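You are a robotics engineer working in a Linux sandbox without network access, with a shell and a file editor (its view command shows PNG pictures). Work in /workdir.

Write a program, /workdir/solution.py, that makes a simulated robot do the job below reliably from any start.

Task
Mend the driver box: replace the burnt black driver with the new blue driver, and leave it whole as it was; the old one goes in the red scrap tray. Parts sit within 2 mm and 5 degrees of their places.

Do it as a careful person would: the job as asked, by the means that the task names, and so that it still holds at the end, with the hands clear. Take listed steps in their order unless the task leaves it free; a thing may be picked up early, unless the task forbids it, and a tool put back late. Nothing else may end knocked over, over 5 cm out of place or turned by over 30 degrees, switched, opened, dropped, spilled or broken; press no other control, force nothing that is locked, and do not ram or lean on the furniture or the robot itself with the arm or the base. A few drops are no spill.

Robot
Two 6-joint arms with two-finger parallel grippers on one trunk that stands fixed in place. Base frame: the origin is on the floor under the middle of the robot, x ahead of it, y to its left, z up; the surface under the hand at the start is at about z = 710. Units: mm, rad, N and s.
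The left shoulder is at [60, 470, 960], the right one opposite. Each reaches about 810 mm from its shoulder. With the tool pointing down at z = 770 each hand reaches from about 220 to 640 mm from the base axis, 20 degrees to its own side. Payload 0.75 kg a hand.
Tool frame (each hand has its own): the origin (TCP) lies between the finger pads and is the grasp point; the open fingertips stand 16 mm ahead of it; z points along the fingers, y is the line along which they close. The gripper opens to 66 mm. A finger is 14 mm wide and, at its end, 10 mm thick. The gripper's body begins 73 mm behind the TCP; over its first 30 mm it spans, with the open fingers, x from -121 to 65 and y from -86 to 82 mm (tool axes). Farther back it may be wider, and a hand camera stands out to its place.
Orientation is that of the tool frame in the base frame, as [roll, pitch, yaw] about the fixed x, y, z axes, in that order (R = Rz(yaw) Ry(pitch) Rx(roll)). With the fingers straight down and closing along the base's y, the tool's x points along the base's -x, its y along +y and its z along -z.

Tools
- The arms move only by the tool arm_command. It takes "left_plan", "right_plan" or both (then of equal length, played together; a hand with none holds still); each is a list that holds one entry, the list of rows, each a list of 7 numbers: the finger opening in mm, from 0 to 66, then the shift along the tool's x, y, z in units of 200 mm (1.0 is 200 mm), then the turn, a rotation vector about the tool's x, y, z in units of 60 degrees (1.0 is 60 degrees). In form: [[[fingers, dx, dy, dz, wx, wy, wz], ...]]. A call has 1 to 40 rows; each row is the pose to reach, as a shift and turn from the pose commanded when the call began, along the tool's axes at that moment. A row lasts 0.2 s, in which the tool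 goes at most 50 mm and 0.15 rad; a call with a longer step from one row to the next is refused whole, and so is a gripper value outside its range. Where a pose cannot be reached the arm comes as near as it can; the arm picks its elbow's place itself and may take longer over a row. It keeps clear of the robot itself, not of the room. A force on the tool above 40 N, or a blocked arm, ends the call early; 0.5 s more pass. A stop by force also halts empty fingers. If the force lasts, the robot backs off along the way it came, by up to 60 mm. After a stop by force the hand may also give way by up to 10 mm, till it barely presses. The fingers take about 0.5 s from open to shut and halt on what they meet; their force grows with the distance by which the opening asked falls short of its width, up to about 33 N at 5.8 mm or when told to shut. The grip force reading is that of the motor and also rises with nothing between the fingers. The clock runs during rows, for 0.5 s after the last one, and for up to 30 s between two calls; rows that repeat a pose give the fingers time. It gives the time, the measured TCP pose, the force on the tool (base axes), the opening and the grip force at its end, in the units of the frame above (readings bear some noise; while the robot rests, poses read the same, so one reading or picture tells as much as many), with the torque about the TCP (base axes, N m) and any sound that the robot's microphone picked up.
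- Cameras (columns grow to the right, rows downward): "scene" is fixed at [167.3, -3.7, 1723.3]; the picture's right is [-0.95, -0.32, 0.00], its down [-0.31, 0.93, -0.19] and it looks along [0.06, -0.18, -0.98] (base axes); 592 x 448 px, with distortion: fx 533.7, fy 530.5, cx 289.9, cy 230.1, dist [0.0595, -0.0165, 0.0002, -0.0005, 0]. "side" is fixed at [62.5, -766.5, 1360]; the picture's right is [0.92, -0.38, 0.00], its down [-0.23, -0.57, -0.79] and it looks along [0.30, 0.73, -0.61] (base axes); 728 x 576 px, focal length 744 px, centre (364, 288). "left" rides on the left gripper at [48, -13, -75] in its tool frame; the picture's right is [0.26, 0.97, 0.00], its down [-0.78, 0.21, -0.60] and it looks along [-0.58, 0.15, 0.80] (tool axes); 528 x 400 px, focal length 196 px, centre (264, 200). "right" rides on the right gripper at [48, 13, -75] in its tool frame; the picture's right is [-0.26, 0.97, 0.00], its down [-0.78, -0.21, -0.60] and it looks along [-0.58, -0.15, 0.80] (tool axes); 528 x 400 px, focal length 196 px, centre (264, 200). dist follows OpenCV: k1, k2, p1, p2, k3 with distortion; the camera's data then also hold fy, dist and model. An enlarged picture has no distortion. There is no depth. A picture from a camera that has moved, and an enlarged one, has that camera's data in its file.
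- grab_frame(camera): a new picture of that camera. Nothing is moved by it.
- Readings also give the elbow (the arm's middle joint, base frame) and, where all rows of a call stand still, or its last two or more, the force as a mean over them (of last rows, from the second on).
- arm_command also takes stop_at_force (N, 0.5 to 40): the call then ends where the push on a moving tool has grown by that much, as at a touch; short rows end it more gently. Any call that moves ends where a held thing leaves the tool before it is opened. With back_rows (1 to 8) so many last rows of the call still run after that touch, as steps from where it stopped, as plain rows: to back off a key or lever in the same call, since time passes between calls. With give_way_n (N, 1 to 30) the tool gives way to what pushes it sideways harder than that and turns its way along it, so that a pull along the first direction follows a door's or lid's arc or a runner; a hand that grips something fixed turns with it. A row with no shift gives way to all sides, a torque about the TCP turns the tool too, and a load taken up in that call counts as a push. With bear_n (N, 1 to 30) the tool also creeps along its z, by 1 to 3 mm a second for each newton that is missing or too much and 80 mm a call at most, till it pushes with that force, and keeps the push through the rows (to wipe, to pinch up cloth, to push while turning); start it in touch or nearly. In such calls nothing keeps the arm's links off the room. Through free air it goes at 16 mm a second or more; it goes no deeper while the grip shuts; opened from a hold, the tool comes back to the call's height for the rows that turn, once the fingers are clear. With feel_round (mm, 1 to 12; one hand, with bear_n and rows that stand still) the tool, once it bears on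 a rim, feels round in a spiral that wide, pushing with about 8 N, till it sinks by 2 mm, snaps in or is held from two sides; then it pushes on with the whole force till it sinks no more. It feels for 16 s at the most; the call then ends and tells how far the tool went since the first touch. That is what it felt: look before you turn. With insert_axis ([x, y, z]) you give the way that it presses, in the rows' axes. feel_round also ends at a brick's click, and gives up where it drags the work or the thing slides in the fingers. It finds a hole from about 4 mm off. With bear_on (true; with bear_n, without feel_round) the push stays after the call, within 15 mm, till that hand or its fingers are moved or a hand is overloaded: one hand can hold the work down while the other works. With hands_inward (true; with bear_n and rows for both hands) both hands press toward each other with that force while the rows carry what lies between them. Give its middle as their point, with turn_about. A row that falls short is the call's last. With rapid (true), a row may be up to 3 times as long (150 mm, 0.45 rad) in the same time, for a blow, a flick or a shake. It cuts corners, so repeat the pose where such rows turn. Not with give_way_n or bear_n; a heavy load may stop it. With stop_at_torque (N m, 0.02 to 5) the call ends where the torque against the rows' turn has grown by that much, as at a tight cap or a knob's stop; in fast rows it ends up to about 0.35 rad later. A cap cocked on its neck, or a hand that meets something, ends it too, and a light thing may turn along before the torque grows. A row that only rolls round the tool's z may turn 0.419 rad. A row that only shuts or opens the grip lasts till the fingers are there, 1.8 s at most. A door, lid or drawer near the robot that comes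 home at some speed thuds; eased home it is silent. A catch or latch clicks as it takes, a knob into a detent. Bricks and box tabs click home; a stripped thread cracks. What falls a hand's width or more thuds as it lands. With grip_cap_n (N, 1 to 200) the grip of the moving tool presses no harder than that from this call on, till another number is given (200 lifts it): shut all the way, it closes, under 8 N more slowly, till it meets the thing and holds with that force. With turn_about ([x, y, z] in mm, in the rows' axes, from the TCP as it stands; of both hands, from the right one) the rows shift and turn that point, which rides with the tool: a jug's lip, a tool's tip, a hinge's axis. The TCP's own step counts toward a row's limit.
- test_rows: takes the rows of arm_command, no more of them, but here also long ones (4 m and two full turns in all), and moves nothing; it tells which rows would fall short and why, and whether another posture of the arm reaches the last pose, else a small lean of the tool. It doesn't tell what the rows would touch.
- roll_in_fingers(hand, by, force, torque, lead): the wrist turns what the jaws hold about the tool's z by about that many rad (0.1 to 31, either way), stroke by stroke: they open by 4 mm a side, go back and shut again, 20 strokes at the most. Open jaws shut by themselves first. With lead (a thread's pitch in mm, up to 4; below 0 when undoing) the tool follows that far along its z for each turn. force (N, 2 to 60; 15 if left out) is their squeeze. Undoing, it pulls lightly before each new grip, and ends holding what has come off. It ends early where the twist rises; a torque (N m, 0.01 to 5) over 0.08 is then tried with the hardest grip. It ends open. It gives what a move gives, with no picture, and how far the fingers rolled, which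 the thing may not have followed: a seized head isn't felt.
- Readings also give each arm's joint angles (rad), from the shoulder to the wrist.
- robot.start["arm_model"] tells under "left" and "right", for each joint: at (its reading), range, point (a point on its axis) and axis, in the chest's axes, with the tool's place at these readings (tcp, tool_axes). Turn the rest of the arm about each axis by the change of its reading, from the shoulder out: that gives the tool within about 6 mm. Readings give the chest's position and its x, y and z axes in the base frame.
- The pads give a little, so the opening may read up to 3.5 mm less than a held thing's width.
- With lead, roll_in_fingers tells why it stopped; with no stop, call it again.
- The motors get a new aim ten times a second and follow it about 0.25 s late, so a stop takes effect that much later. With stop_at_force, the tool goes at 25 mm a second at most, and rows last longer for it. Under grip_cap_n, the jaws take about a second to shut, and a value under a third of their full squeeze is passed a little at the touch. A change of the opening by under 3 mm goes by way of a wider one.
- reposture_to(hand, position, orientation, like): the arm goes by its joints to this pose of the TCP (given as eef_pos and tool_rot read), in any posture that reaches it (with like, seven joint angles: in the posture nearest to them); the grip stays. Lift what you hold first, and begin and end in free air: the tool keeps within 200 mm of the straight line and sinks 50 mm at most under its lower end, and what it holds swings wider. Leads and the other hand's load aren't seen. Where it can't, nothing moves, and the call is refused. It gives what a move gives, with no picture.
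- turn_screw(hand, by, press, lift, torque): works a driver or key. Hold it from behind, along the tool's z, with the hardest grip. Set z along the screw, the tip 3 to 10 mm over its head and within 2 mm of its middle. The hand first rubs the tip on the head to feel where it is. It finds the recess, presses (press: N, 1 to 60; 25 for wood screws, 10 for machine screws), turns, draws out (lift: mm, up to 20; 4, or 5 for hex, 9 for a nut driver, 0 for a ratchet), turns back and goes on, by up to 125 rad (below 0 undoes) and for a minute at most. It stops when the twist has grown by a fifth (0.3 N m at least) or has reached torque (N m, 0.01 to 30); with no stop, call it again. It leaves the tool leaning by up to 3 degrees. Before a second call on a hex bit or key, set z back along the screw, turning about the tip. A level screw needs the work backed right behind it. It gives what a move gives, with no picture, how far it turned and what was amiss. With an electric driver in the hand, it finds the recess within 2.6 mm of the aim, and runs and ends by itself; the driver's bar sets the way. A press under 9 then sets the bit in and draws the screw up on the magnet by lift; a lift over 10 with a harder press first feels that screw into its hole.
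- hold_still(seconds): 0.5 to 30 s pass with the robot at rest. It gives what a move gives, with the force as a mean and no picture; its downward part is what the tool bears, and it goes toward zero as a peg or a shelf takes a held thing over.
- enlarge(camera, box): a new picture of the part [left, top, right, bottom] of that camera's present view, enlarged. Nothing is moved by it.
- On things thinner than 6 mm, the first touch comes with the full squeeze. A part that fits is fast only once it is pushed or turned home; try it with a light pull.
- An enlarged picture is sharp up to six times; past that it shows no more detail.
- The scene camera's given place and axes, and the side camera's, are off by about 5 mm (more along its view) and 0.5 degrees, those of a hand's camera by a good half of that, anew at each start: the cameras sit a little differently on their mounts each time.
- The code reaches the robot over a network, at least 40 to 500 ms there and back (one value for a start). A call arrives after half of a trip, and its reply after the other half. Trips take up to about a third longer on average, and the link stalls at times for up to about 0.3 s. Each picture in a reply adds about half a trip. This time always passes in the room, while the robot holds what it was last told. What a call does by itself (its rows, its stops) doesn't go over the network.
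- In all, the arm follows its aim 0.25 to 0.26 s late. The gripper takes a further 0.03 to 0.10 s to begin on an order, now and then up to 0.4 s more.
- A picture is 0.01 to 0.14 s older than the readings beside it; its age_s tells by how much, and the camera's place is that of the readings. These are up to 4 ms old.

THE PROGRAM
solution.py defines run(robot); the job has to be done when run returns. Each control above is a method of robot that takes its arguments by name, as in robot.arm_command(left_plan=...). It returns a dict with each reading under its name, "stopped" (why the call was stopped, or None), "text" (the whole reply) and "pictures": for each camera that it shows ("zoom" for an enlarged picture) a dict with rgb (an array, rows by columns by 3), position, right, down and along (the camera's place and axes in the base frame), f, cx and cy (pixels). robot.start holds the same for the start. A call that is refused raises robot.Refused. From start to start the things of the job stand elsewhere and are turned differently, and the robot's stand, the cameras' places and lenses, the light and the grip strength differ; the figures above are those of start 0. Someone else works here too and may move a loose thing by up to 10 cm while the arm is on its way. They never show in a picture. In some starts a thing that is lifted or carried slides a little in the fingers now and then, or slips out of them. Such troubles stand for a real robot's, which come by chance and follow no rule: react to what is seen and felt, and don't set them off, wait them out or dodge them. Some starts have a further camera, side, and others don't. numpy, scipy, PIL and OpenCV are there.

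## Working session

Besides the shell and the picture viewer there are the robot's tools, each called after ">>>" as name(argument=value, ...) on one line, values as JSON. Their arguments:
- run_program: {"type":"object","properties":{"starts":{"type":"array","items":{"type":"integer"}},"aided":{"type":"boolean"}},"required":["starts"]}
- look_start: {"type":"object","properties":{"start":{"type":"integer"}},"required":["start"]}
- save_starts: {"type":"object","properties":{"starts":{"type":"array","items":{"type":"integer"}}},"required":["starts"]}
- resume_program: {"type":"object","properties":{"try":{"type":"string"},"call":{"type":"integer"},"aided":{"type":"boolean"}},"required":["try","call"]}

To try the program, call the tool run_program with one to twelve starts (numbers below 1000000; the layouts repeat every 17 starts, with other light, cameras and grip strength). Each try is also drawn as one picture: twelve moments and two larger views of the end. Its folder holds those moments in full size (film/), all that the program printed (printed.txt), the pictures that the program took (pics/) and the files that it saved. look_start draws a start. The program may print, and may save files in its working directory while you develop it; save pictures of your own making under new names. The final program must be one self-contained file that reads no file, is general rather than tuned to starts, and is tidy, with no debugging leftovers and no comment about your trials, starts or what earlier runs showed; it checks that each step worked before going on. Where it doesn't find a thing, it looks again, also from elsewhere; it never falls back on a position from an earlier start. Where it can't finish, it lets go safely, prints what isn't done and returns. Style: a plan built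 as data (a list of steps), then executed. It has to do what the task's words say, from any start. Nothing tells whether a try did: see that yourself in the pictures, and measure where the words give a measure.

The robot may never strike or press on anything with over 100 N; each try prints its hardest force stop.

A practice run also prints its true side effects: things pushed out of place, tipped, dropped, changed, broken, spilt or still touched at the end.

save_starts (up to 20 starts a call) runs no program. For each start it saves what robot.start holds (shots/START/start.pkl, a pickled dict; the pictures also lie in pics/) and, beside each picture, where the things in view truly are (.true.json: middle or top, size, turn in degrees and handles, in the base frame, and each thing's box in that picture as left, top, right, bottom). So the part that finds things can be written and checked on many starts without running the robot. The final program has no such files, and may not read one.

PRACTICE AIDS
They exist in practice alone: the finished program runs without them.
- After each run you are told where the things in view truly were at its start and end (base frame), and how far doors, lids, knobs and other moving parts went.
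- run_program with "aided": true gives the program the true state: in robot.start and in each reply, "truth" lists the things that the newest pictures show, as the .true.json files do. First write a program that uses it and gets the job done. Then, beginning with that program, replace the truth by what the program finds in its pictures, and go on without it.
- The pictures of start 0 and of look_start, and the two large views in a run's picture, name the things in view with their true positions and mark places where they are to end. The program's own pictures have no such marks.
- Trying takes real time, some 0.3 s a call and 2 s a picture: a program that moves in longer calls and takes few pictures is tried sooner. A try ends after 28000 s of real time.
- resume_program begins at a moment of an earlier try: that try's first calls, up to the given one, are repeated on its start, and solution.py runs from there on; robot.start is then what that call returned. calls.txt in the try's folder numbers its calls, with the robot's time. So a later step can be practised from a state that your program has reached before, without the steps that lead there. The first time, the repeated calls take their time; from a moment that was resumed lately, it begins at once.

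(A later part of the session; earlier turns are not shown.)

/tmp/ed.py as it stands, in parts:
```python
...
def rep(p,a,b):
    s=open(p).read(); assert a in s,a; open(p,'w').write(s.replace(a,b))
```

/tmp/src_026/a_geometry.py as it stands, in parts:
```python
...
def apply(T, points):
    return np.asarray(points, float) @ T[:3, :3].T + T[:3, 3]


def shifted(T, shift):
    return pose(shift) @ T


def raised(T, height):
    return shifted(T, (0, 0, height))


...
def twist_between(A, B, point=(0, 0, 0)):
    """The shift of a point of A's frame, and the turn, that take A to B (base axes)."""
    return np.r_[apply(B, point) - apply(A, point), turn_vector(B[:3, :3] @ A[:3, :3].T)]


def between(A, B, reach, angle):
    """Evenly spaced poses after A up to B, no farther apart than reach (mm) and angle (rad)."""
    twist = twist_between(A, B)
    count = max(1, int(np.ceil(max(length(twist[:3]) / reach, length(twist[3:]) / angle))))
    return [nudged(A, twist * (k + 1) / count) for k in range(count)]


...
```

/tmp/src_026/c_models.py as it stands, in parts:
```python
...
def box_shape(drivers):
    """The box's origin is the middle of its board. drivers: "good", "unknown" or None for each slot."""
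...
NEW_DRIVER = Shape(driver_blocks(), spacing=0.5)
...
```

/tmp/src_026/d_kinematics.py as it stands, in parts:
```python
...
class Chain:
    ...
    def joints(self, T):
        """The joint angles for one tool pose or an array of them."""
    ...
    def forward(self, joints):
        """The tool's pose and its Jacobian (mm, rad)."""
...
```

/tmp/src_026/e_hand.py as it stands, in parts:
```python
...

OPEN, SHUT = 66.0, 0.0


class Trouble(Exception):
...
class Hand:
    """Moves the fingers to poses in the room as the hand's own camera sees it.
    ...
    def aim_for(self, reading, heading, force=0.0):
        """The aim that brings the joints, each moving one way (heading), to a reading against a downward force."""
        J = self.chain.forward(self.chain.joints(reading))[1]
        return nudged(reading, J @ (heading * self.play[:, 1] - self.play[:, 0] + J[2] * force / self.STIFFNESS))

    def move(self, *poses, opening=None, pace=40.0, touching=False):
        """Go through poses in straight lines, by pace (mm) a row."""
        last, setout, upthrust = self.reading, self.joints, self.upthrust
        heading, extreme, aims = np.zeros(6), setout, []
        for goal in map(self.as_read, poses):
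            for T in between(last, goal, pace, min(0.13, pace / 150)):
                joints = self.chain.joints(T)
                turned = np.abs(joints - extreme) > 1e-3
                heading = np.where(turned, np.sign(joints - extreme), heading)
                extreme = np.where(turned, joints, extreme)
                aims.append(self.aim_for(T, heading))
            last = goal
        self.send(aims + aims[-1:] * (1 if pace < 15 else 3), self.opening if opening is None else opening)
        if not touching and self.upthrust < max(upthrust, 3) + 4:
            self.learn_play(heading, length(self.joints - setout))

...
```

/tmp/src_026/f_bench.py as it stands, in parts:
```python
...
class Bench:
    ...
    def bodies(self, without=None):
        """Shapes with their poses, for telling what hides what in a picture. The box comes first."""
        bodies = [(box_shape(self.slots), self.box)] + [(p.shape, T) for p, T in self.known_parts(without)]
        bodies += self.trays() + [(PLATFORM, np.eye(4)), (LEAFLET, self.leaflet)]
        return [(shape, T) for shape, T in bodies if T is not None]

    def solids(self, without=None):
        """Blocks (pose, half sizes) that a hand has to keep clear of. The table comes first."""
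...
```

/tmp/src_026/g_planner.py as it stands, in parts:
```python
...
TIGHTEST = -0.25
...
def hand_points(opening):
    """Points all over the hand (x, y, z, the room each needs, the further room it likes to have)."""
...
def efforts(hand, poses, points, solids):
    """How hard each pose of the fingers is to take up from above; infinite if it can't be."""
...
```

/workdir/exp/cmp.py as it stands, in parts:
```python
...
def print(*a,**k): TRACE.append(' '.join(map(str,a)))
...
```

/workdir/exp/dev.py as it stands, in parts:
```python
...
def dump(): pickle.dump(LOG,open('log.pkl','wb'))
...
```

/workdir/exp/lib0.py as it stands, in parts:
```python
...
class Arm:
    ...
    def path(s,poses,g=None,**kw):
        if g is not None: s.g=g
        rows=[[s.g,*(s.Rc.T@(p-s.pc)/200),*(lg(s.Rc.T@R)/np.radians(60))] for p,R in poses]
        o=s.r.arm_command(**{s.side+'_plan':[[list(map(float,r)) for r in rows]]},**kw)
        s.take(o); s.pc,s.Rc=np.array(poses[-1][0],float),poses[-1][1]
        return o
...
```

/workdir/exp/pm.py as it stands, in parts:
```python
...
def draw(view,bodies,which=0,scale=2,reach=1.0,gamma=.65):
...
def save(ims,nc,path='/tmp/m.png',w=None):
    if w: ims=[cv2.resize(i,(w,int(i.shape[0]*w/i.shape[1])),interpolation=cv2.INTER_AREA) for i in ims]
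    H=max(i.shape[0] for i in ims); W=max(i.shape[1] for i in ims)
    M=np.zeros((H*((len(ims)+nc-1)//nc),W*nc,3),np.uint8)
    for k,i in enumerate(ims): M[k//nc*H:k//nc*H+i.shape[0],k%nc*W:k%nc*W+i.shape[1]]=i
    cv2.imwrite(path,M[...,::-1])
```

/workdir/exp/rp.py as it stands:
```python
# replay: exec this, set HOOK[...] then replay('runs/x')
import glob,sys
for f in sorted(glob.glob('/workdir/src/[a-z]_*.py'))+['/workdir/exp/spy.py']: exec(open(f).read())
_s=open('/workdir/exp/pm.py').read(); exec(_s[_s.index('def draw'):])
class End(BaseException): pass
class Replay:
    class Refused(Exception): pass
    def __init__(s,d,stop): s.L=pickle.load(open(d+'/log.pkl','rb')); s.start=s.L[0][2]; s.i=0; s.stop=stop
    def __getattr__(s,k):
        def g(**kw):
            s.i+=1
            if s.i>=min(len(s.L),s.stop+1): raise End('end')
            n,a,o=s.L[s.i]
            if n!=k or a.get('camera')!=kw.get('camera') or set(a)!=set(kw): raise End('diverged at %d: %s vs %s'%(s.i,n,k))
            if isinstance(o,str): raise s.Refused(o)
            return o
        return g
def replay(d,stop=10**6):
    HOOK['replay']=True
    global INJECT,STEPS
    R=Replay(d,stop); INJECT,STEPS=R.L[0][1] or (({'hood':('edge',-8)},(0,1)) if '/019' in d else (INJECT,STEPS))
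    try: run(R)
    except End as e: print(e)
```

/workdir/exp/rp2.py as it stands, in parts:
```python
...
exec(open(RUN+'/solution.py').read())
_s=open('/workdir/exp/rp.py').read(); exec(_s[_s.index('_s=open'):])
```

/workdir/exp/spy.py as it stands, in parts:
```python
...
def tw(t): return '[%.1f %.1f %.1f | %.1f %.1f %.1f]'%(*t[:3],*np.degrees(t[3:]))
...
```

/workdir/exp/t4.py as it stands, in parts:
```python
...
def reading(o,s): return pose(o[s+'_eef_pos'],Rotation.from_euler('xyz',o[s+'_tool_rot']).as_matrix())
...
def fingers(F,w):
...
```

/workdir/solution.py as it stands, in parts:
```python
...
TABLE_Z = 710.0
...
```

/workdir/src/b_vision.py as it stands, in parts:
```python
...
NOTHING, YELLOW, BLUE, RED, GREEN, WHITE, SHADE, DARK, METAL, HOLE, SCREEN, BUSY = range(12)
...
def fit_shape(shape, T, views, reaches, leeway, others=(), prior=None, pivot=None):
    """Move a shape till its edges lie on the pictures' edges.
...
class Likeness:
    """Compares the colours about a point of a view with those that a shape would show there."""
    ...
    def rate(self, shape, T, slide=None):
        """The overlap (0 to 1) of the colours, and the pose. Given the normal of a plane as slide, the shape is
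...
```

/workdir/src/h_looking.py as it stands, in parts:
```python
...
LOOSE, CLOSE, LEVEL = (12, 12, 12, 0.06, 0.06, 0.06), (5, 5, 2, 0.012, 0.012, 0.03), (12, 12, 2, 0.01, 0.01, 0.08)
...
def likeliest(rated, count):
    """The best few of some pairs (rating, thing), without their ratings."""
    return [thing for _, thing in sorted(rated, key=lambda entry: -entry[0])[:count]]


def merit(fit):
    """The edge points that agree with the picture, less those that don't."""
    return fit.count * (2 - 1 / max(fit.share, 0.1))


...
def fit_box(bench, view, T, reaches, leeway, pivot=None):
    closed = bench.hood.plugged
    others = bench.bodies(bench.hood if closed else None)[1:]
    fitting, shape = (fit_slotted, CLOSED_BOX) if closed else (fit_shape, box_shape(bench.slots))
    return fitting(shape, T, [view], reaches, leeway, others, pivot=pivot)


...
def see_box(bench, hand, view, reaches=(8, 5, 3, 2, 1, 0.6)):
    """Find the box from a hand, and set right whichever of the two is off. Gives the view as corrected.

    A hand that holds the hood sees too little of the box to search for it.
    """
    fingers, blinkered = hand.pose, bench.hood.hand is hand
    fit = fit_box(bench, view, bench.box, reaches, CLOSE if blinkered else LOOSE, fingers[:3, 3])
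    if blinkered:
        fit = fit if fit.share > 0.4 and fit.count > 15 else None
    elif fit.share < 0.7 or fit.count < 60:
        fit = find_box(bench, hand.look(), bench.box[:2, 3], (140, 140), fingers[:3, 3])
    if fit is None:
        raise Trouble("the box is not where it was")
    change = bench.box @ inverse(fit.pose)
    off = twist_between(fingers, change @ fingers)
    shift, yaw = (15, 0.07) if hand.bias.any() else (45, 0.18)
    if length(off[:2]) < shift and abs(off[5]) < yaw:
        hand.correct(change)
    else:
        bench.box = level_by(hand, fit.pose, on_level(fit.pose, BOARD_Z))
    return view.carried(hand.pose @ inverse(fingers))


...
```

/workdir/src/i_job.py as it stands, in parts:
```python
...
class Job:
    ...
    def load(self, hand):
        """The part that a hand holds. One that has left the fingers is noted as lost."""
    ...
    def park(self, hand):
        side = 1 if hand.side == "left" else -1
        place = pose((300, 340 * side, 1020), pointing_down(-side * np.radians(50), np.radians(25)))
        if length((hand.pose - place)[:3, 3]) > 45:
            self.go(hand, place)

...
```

View /tmp/m.png

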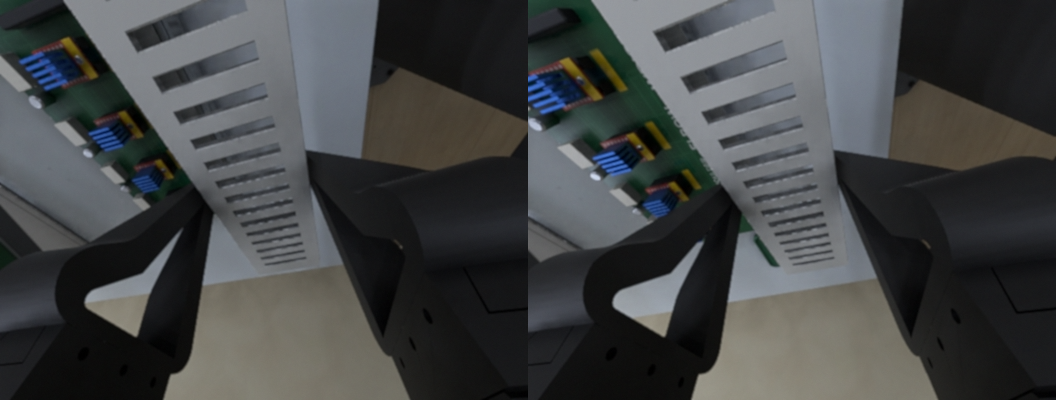

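```bash
cd /workdir; cat > exp/t42.py <<'E'
exec(open('/workdir/exp/rp.py').read())
run_,n0=sys.argv[1],int(sys.argv[2])
raw=fit_box
def h(n,o,b,v,T,reaches,leeway,pivot=None):
    if n==n0 and not HOOK.get('busy'):
        HOOK['busy']=1
        ims=[draw(v,[(box_shape(b.slots),X)]+b.bodies()[1:],0) for X in (T,o.pose)]
        best=None
        for dx,dy in product((-12,0,12),repeat=2):
            for lw in (CLOSE,LOOSE):
                f=raw(b,v,shifted(T,(dx,dy,0)),reaches,lw,pivot)
                builtins.print(dx,dy,lw[0],'%.2f %d'%(f.share,f.count),tw(twist_between(T,f.pose)))
                if best is None or merit(f)>merit(best): best=f
        ims.append(draw(v,[(box_shape(b.slots),best.pose)]+b.bodies()[1:],0))
        save([i[:500,:560] for i in ims],3)
HOOK['fit_box']=h
replay('runs/'+run_,n0+1)
E
python exp/t42.py 029_start144 95 | tail -26 | cut -c1-150; grep -h "bias right" runs/029_start144/trace.txt
```

```text
   93 205.1 hold True [-0.4 -0.9 0.2 | -0.8 0.1 0.4]
   93 205.1 carry hood right grasp (0 2 34 y90 t171) firm True to (450 -54 752 y-180 t0) True
   94 210.5 move r 13 (362 -57 831 y-90 t171) miss [1.7 0.5 0.0 | -0.0 -1.0 0.4] w 47.5 Fz 0.2
   95 210.5 box fit 0.26 55 [-8.0 -4.6 -1.0 | -0.3 0.3 -0.9]
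-12 -12 5 0.21 43 [-8.5 -4.3 -0.9 | 0.3 0.2 -0.2]
-12 -12 12 0.24 50 [-6.1 -3.0 -3.5 | 4.3 0.1 3.4]
-12 0 5 0.19 40 [-11.5 -2.9 -0.3 | -0.1 0.2 1.4]
-12 0 12 0.25 49 [-5.7 -3.0 -3.6 | 4.1 0.7 3.3]
-12 12 5 0.18 34 [-10.0 13.3 -0.0 | 0.1 -0.0 -0.3]
-12 12 12 0.25 60 [4.3 10.6 -14.0 | 1.9 -0.7 0.1]
0 -12 5 0.61 166 [4.5 -4.6 2.3 | 0.5 -0.5 -0.7]
0 -12 12 0.62 168 [4.6 -4.5 2.3 | 0.5 -0.5 -0.8]
0 0 5 0.26 55 [-8.0 -4.6 -1.0 | -0.3 0.3 -0.9]
0 0 12 0.38 93 [2.9 -4.0 -7.4 | 0.8 10.9 3.7]
0 12 5 0.17 34 [-6.0 13.0 -2.2 | 0.5 0.5 -0.8]
0 12 12 0.18 36 [-6.9 12.5 -1.3 | 1.7 0.4 0.2]
12 -12 5 0.26 67 [3.0 -10.0 3.6 | 1.0 -0.6 -0.0]
12 -12 12 0.62 167 [4.6 -4.5 2.3 | 0.5 -0.5 -0.8]
12 0 5 0.60 167 [4.6 -4.6 2.3 | 0.5 -0.5 -0.8]
12 0 12 0.30 83 [10.7 -4.1 8.3 | 2.0 15.1 1.2]
12 12 5 0.18 47 [9.1 12.7 -3.6 | 0.4 0.7 -0.6]
12 12 12 0.18 42 [21.3 11.0 -13.8 | 1.1 -0.5 -0.1]
trouble: the box is not where it was
   96 217.1 move r 23 (300 -340 1020 y-130 t155) miss [-3.1 -0.3 8.5 | 1.5 -0.9 -0.3] w 47.5 Fz -0.2
calls 97 pics 35 robot time 217.1 real 52 cpu 54
end
   17  41.7 bias right [-7.9 6.4 0.4 | 0.5 1.6 0.5]
   22  71.0 bias right [-7.3 2.2 1.7 | 1.2 2.1 0.5]
   24  73.9 bias right [-7.4 2.3 1.6 | 0.9 2.0 0.3]
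   38 100.1 bias right [-7.4 2.3 1.5 | 1.3 0.9 0.4]
   40 106.0 bias right [-6.9 6.4 -0.2 | 0.4 1.5 0.3]
   42 115.5 bias right [-3.4 0.2 1.1 | 0.6 1.8 0.4]
   44 117.7 bias right [-3.7 -0.0 1.3 | 0.7 1.5 0.2]
   62 148.2 bias right [-3.7 -0.0 5.5 | 1.3 1.4 0.2]
   64 154.0 bias right [-3.7 -0.0 0.6 | 0.6 0.5 0.2]
   66 156.6 bias right [-3.7 -0.0 1.3 | 0.3 0.4 0.2]
   75 171.1 bias right [-3.5 -2.9 -0.6 | -0.1 0.9 -0.5]
   77 173.6 bias right [-2.9 -3.4 -0.6 | -0.2 0.8 -0.5]
   79 176.4 bias right [-2.7 -3.3 -0.6 | -0.2 0.9 -0.6]
   84 187.5 bias right [-3.5 -2.9 -0.8 | -0.2 0.9 -0.4]
   86 194.6 bias right [-3.5 -2.9 2.2 | 1.6 0.6 -0.4]
   88 197.4 bias right [-3.5 -2.9 1.8 | 1.3 0.9 -0.4]
  102 239.9 bias right [-7.5 1.0 1.3 | 0.9 1.8 0.2]
  104 243.7 bias right [-8.7 1.0 1.4 | 0.9 1.8 0.6]
  106 246.9 bias right [-8.2 1.0 1.3 | 0.9 1.8 0.3]
  108 250.1 bias right [-8.5 1.0 1.4 | 0.9 1.8 0.4]
  113 262.0 bias right [-8.3 2.3 1.7 | 1.1 2.0 0.4]
```

View /tmp/m.png

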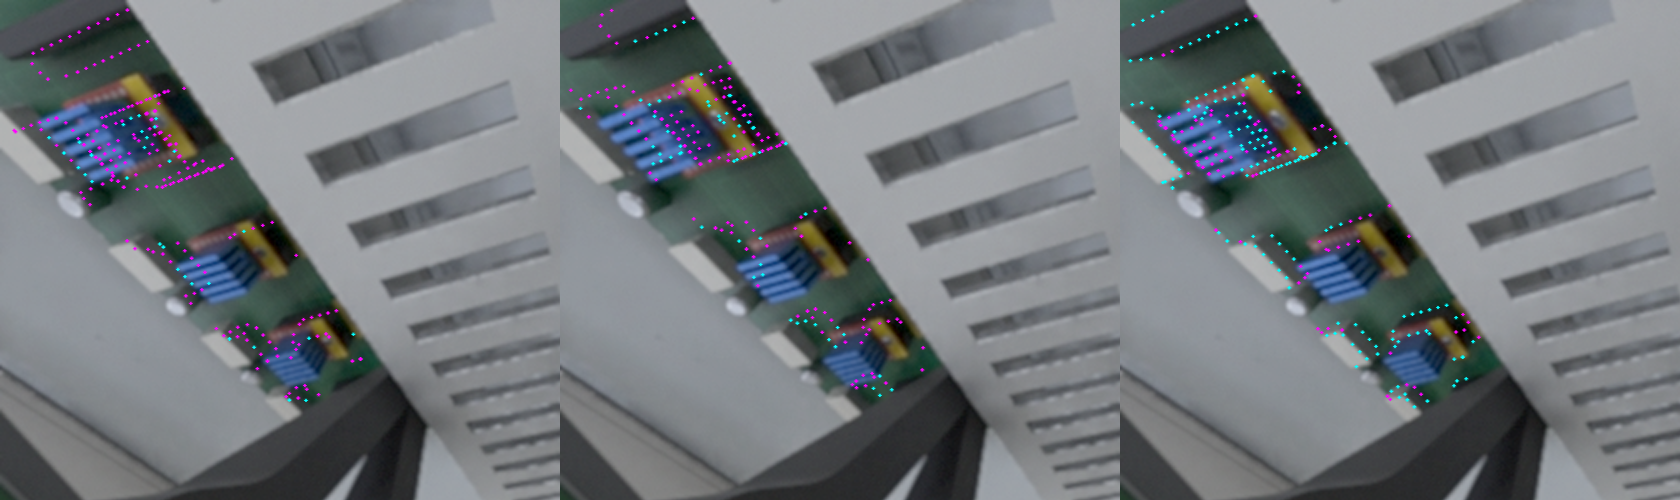

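```bash
cd /workdir; cp -r src /tmp/src_029; cat > /tmp/e.py <<'E'
import sys; sys.path.insert(0,'/workdir/exp')
from ed import *
rep('/workdir/src/h_looking.py','''    if blinkered:
        fit = fit if''','''    if blinkered:
        if fit.share < 0.7:
            shifts = 0.5 * reaches[0] * np.array(list(product((-1, 0, 1), (-1, 0, 1), [0])))
            fit = max((fit_box(bench, view, shifted(bench.box, shift), reaches, CLOSE, fingers[:3, 3])
                       for shift in shifts), key=merit)
        fit = fit if''')
E
cat exp/ed.py; python /tmp/e.py; python - <<'E'
import re,glob,numpy as np
rows=[]
for f in sorted(glob.glob('/workdir/runs/02[4689]*/trace.txt')):
    for l in open(f):
        m=re.match(r'\s*(\d+)\s+[\d.]+ move (\w) (\d+) \((\S+) (\S+) (\S+) .*miss \[(\S+) (\S+) (\S+) \|.* w (\S+) Fz (\S+)',l)
        if m and int(m[3])>1 and float(m[6])<900: rows.append((f.split('/')[3],int(m[1]),m[2],int(m[3]),*map(float,m.groups()[3:])))
z=np.array([r[9] for r in rows]); print(len(z),np.percentile(z,[0,1,5,25,50,75,95,99,100]))
for r in sorted(rows,key=lambda r:r[9])[:25]: print(r)
E
```

```text
def sub(p,a,b,new):
    s=open(p).read(); i=s.index(a); j=s.index(b,i) if b else len(s); open(p,'w').write(s[:i]+new+s[j:])
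def rep(p,a,b):
    s=open(p).read(); assert a in s,a; open(p,'w').write(s.replace(a,b))
330 [-22.    -17.855 -13.8    -6.675  -1.25    0.7     2.4     3.5     6.5  ]
('024_start119', 139, 'l', 30, 289.0, -81.0, 825.0, -2.8, 5.0, -22.0, 11.9, 2.1)
('029_start149', 83, 'r', 26, 352.0, -36.0, 800.0, -0.4, -10.7, -19.3, 23.5, 1.7)
('028_start142', 68, 'l', 27, 539.0, 236.0, 790.0, -8.4, -2.7, -19.0, 36.3, 1.6)
('026_start123', 102, 'l', 27, 305.0, -34.0, 823.0, -3.0, 5.1, -18.0, 11.8, 1.1)
('029_start144', 101, 'r', 24, 362.0, -57.0, 831.0, -3.5, -2.5, -17.5, 47.5, 0.9)
('024_start119', 112, 'l', 29, 288.0, -81.0, 825.0, -1.7, 5.8, -16.8, 11.9, 0.6)
('028_start139', 47, 'r', 28, 312.0, 24.0, 846.0, -3.4, -2.4, -16.8, 24.5, 0.8)
('029_start149', 62, 'l', 29, 550.0, 31.0, 801.0, -10.1, -3.8, -16.6, 27.8, 2.6)
('029_start151', 112, 'r', 24, 258.0, -34.0, 801.0, -3.2, -4.3, -15.9, 23.9, 1.2)
('029_start145', 87, 'r', 27, 355.0, -26.0, 801.0, 1.9, -6.1, -15.8, 23.7, 1.8)
('029_start149', 20, 'r', 26, 456.0, -105.0, 846.0, -1.8, -3.8, -15.1, 66.0, 0.2)
('029_start144', 21, 'r', 27, 450.0, -56.0, 846.0, -3.9, -0.3, -14.7, 65.9, -0.2)
('028_start139', 20, 'r', 27, 310.0, 42.0, 846.0, -3.3, -2.0, -14.4, 66.2, 1.0)
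('029_start148', 20, 'r', 28, 360.0, 36.0, 846.0, -6.8, 1.9, -14.2, 66.1, 0.4)
('024_start119', 153, 'l', 24, 362.0, 80.0, 775.0, -5.6, 1.8, -13.9, 11.9, 2.4)
('029_start145', 22, 'r', 27, 456.0, -59.0, 846.0, -2.3, -4.1, -13.9, 66.0, 0.9)
('028_start139', 43, 'l', 23, 304.0, 39.0, 871.0, 1.3, 7.2, -13.8, 66.1, 0.0)
('029_start146', 22, 'l', 25, 401.0, 88.0, 846.0, -1.7, 1.7, -13.8, 65.8, 0.7)
('028_start141', 20, 'r', 26, 405.0, -56.0, 846.0, -2.5, -4.7, -13.7, 66.0, 0.5)
('024_start117', 140, 'r', 24, 353.0, -55.0, 830.0, -3.1, -2.1, -13.5, 47.3, 0.7)
('028_start141', 81, 'r', 25, 300.0, -20.0, 800.0, -2.3, -4.6, -13.5, 23.7, 0.7)
('029_start147', 44, 'r', 24, 403.0, -28.0, 873.0, -0.9, -2.8, -13.5, 65.9, 1.2)
('029_start145', 67, 'l', 27, 496.0, 113.0, 805.0, -6.7, -1.6, -13.2, 24.3, 1.2)
('026_start120', 21, 'r', 27, 461.0, -65.0, 846.0, -1.8, -1.8, -13.0, 65.8, 0.1)
('024_start115', 61, 'l', 29, 549.0, 32.0, 801.0, -7.9, -6.3, -12.9, 28.3, 1.8)
```

```bash
cd /workdir; cat > exp/t43.py <<'E'
exec(open('/workdir/exp/rp.py').read())
REC=[]
lp=Hand.learn_play
def lp2(s,heading,travel):
    REC.append((s.side,heading.copy(),travel,s.joints-s.chain.joints(s.aim),s.chain.forward(s.joints)[1],s.reading[:3,3].copy(),s.joints.copy()))
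    return lp(s,heading,travel)
Hand.learn_play=lp2
replay('runs/'+sys.argv[1])
pickle.dump(REC,open('/tmp/rec_%s.pkl'%sys.argv[1],'wb'))
E
(for r in 028_start139 028_start142 029_start145 028_start136 028_start141; do python exp/t43.py $r | tail -1; done) & (for r in 029_start149 029_start151 029_start148 029_start147 029_start146; do python exp/t43.py $r | tail -1; done); wait; ls /tmp/rec_*
```

```text
calls 120 pics 42 robot time 275.9 real 39 cpu 40
calls 135 pics 45 robot time 298.0 real 54 cpu 54
calls 156 pics 57 robot time 372.1 real 88 cpu 88
calls 153 pics 51 robot time 412.8 real 112 cpu 111
calls 123 pics 43 robot time 292.6 real 50 cpu 50
calls 133 pics 48 robot time 333.5 real 60 cpu 60
calls 126 pics 45 robot time 279.2 real 63 cpu 62
calls 123 pics 45 robot time 280.0 real 49 cpu 49
calls 147 pics 54 robot time 343.6 real 51 cpu 51
calls 168 pics 62 robot time 449.8 real 82 cpu 82
/tmp/rec_028_start136.pkl
/tmp/rec_028_start139.pkl
/tmp/rec_028_start141.pkl
/tmp/rec_028_start142.pkl
/tmp/rec_029_start145.pkl
/tmp/rec_029_start146.pkl
/tmp/rec_029_start147.pkl
/tmp/rec_029_start148.pkl
/tmp/rec_029_start149.pkl
/tmp/rec_029_start151.pkl
```

```bash
cd /workdir; cat > exp/t44.py <<'E'
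import pickle,glob,numpy as np
np.set_printoptions(precision=1,suppress=True,linewidth=200)
HB=np.array([3.0, 20.0, 5.0, 3.5, 5.5, 3.5])*1e-3
def sim(skip):
    out=[]
    for f in sorted(glob.glob('/tmp/rec_*.pkl')):
        S={}
        for side,h,tr,lag,J,p,q in pickle.load(open(f,'rb')):
            play,doubt,first=S.setdefault(side,(np.stack([np.zeros(6),HB],1),np.array([np.diag([.02,.2*x])**2 for x in HB]),[1]))
            pred=play[:,0]-h*play[:,1]; miss=J[:3]@(lag-pred)
            if p[2]<990: out.append((tr,first[0],*miss)); first[0]=0
            for j in range(6):
                doubt[j]+=np.diag([.03*tr+3e-4,.1*tr*HB[j]+1e-4])**2
                if skip and p[2]>990: continue
                s=np.array([1.,-h[j]]); n=3e-3+(0 if h[j] else play[j,1]); g=doubt[j]@s/(s@doubt[j]@s+n*n)
                play[j]+=g*(lag[j]-s@play[j]); doubt[j]-=np.outer(g,s@doubt[j])
            play[:,1]=np.clip(play[:,1],.6*HB,1.6*HB)
    return np.array(out)
for skip in 0,1:
    o=sim(skip)
    for name,m in (('first',o[:,1]==1),('long',(o[:,0]>.6)&(o[:,1]==0)),('short',o[:,0]<=.6)):
        print(skip,name,m.sum(),'z',np.percentile(o[m,4],[0,5,50,95,100]),'xy',np.percentile(np.hypot(o[m,2],o[m,3]),[50,95,100]))
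E
python exp/t44.py
```

```text
0 first 20 z [-14.3 -14.1 -12.3  -8.5  -8.4] xy [3.1 6.2 6.2]
0 long 108 z [-18.9 -15.5  -2.3   2.4   4.5] xy [ 2.9  7.3 11.2]
0 short 253 z [-10.   -4.1   0.1   2.9   4.9] xy [1.5 3.1 4.3]
1 first 20 z [-7.6 -7.3 -6.  -4.1 -3.8] xy [2.1 3.3 3.9]
1 long 108 z [-10.5  -5.1   0.1   2.7   4.9] xy [2.2 4.5 6. ]
1 short 253 z [-8.3 -3.2  0.1  2.9  4.9] xy [1.3 3.1 4.3]
```

```bash
cd /workdir; cat > /tmp/e.py <<'E'
import sys; sys.path.insert(0,'/workdir/exp')
from ed import *
p='/workdir/src/e_hand.py'
rep(p,'OPEN, SHUT = 66.0, 0.0\n','OPEN, SHUT = 66.0, 0.0\nPARKING_Z = TABLE_Z + 310.0\n')
rep(p,'''        """Go through poses in straight lines, by pace (mm) a row."""''','''        """Go through poses in straight lines, by pace (mm) a row. The joints' lags are learnt where the fingers
        end free and near the table; high above it the joints bear another load."""''')
rep(p,'''        if not touching and self.upthrust < max(upthrust, 3) + 4:''','''        if not touching and self.upthrust < max(upthrust, 3) + 4 and self.reading[2, 3] < PARKING_Z - 35:''')
rep('/workdir/src/i_job.py','(300, 340 * side, 1020)','(300, 340 * side, PARKING_Z)')
E
python /tmp/e.py; ./mk.sh clean; awk 'length>120{print FILENAME": "FNR": "length": "$0}' src/*.py; python -m pyflakes solution.py; python - <<'E'
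import ast,re
s=open('/workdir/solution.py').read(); t=ast.parse(s)
names=set()
for n in ast.walk(t):
    if isinstance(n,(ast.FunctionDef,ast.ClassDef)): names.add(n.name)
    if isinstance(n,ast.Name) and isinstance(n.ctx,ast.Store): names.add(n.id)
    if isinstance(n,ast.Attribute) and isinstance(n.ctx,ast.Store): names.add(n.attr)
    if isinstance(n,ast.arg): names.add(n.arg)
print([n for n in names if len(re.findall(r'\b'+n+r'\b',s))<2])
for f in ast.walk(t):
    if isinstance(f,ast.FunctionDef):
        st={n.id for n in ast.walk(f) if isinstance(n,ast.Name) and isinstance(n.ctx,ast.Store)}|{a.arg for a in f.args.args}
        ld={n.id for n in ast.walk(f) if isinstance(n,ast.Name) and isinstance(n.ctx,ast.Load)}
        if st-ld-{'_','self'}: print(f.name,st-ld-{'_','self'})
at={n.attr for n in ast.walk(t) if isinstance(n,ast.Attribute) and isinstance(n.ctx,ast.Store)}-{n.attr for n in ast.walk(t) if isinstance(n,ast.Attribute) and isinstance(n.ctx,ast.Load)}
print(at)
E
```

```text
1996 solution.py
src/e_hand.py: 165: 122:         heading = np.clip((self.chain.joints(raised(reading, np.sign(force))) - self.chain.joints(reading)) / 3e-4, -1, 1)
src/g_planner.py: 33: 121:     """For each pose: 1 if the points have all the room they like, 0 if just what they need, TIGHTEST if next to none."""
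src/g_planner.py: 77: 121:         costs[:, columns] = efforts(hand, poses.reshape(-1, 4, 4), hand_points(opening), solids).reshape(len(places), -1)
src/g_planner.py: 146: 123:         costs += list(efforts(hand, poses, hand_points(OPEN), bench.solids()) + askew + turning + 3 * (1 + poses[:, 2, 2]))
src/h_looking.py: 151: 122:     rated = likeliest((likeness.rate(part.shape, T, slide) for T in guesses for slide in slides), 4 + len(guesses) // 100)
src/h_looking.py: 285: 121:     blue = [Likeness(view, apply(bench.box @ seat, NEW_DRIVER.middle), 16, (BLUE,)).rate(NEW_DRIVER, bench.box @ seat)[0]
['run']
find_pattern {'score'}
set()
python3.13: No module named pyflakes
```

```bash
cd /workdir; cat > /tmp/e.py <<'E'
import sys; sys.path.insert(0,'/workdir/exp')
from ed import *
rep('/workdir/src/e_hand.py','''        heading = np.clip((self.chain.joints(raised(reading, np.sign(force))) - self.chain.joints(reading)) / 3e-4, -1, 1)
        aims = between(self.aim, self.aim_for(reading, heading, force), 2.5, 0.02)''','''        rates = self.chain.joints(raised(reading, np.sign(force))) - self.chain.joints(reading)
        aims = between(self.aim, self.aim_for(reading, np.clip(rates / 3e-4, -1, 1), force), 2.5, 0.02)''')
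p='/workdir/src/g_planner.py'
rep(p,'"""For each pose: 1 if the points have all the room they like, 0 if just what they need, TIGHTEST if next to none."""','"""For each pose: 1 if the points have all the room they like, 0 if what they need, TIGHTEST if next to none."""')
rep(p,'''        costs[:, columns] = efforts(hand, poses.reshape(-1, 4, 4), hand_points(opening), solids).reshape(len(places), -1)''','''        each = efforts(hand, poses.reshape(-1, 4, 4), hand_points(opening), solids)
        costs[:, columns] = each.reshape(len(places), -1)''')
rep(p,'''        costs += list(efforts(hand, poses, hand_points(OPEN), bench.solids()) + askew + turning + 3 * (1 + poses[:, 2, 2]))''','''        leaning = 3 * (1 + poses[:, 2, 2])
        costs += list(efforts(hand, poses, hand_points(OPEN), bench.solids()) + askew + turning + leaning)''')
p='/workdir/src/h_looking.py'
rep(p,'''    rated = likeliest((likeness.rate(part.shape, T, slide) for T in guesses for slide in slides), 4 + len(guesses) // 100)
    fits = [fit_shape(part.shape, T, [view], (3, 2, 1.2, 0.8, 0.5), leeway, others) for T in rated]''','''    rated = [likeness.rate(part.shape, T, slide) for T in guesses for slide in slides]
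    starts = likeliest(rated, 4 + len(guesses) // 100)
    fits = [fit_shape(part.shape, T, [view], (3, 2, 1.2, 0.8, 0.5), leeway, others) for T in starts]''')
rep(p,'''    blue = [Likeness(view, apply(bench.box @ seat, NEW_DRIVER.middle), 16, (BLUE,)).rate(NEW_DRIVER, bench.box @ seat)[0]
            for seat in seats]''','''    blue = [Likeness(view, apply(T, NEW_DRIVER.middle), 16, (BLUE,)).rate(NEW_DRIVER, T)[0]
            for T in bench.box @ np.array(seats)]''')
E
python /tmp/e.py; awk 'length>120{print FILENAME": "FNR}' src/*.py; ./mk.sh; grep -h "slipped" runs/0{1[5-9],2}*/printed.txt | sort | uniq -c
```

```text
2084 solution.py
      2 the hood slipped out of the fingers
     16 trouble: the hood slipped out of the fingers
      1 trouble: the new driver slipped out of the fingers
```

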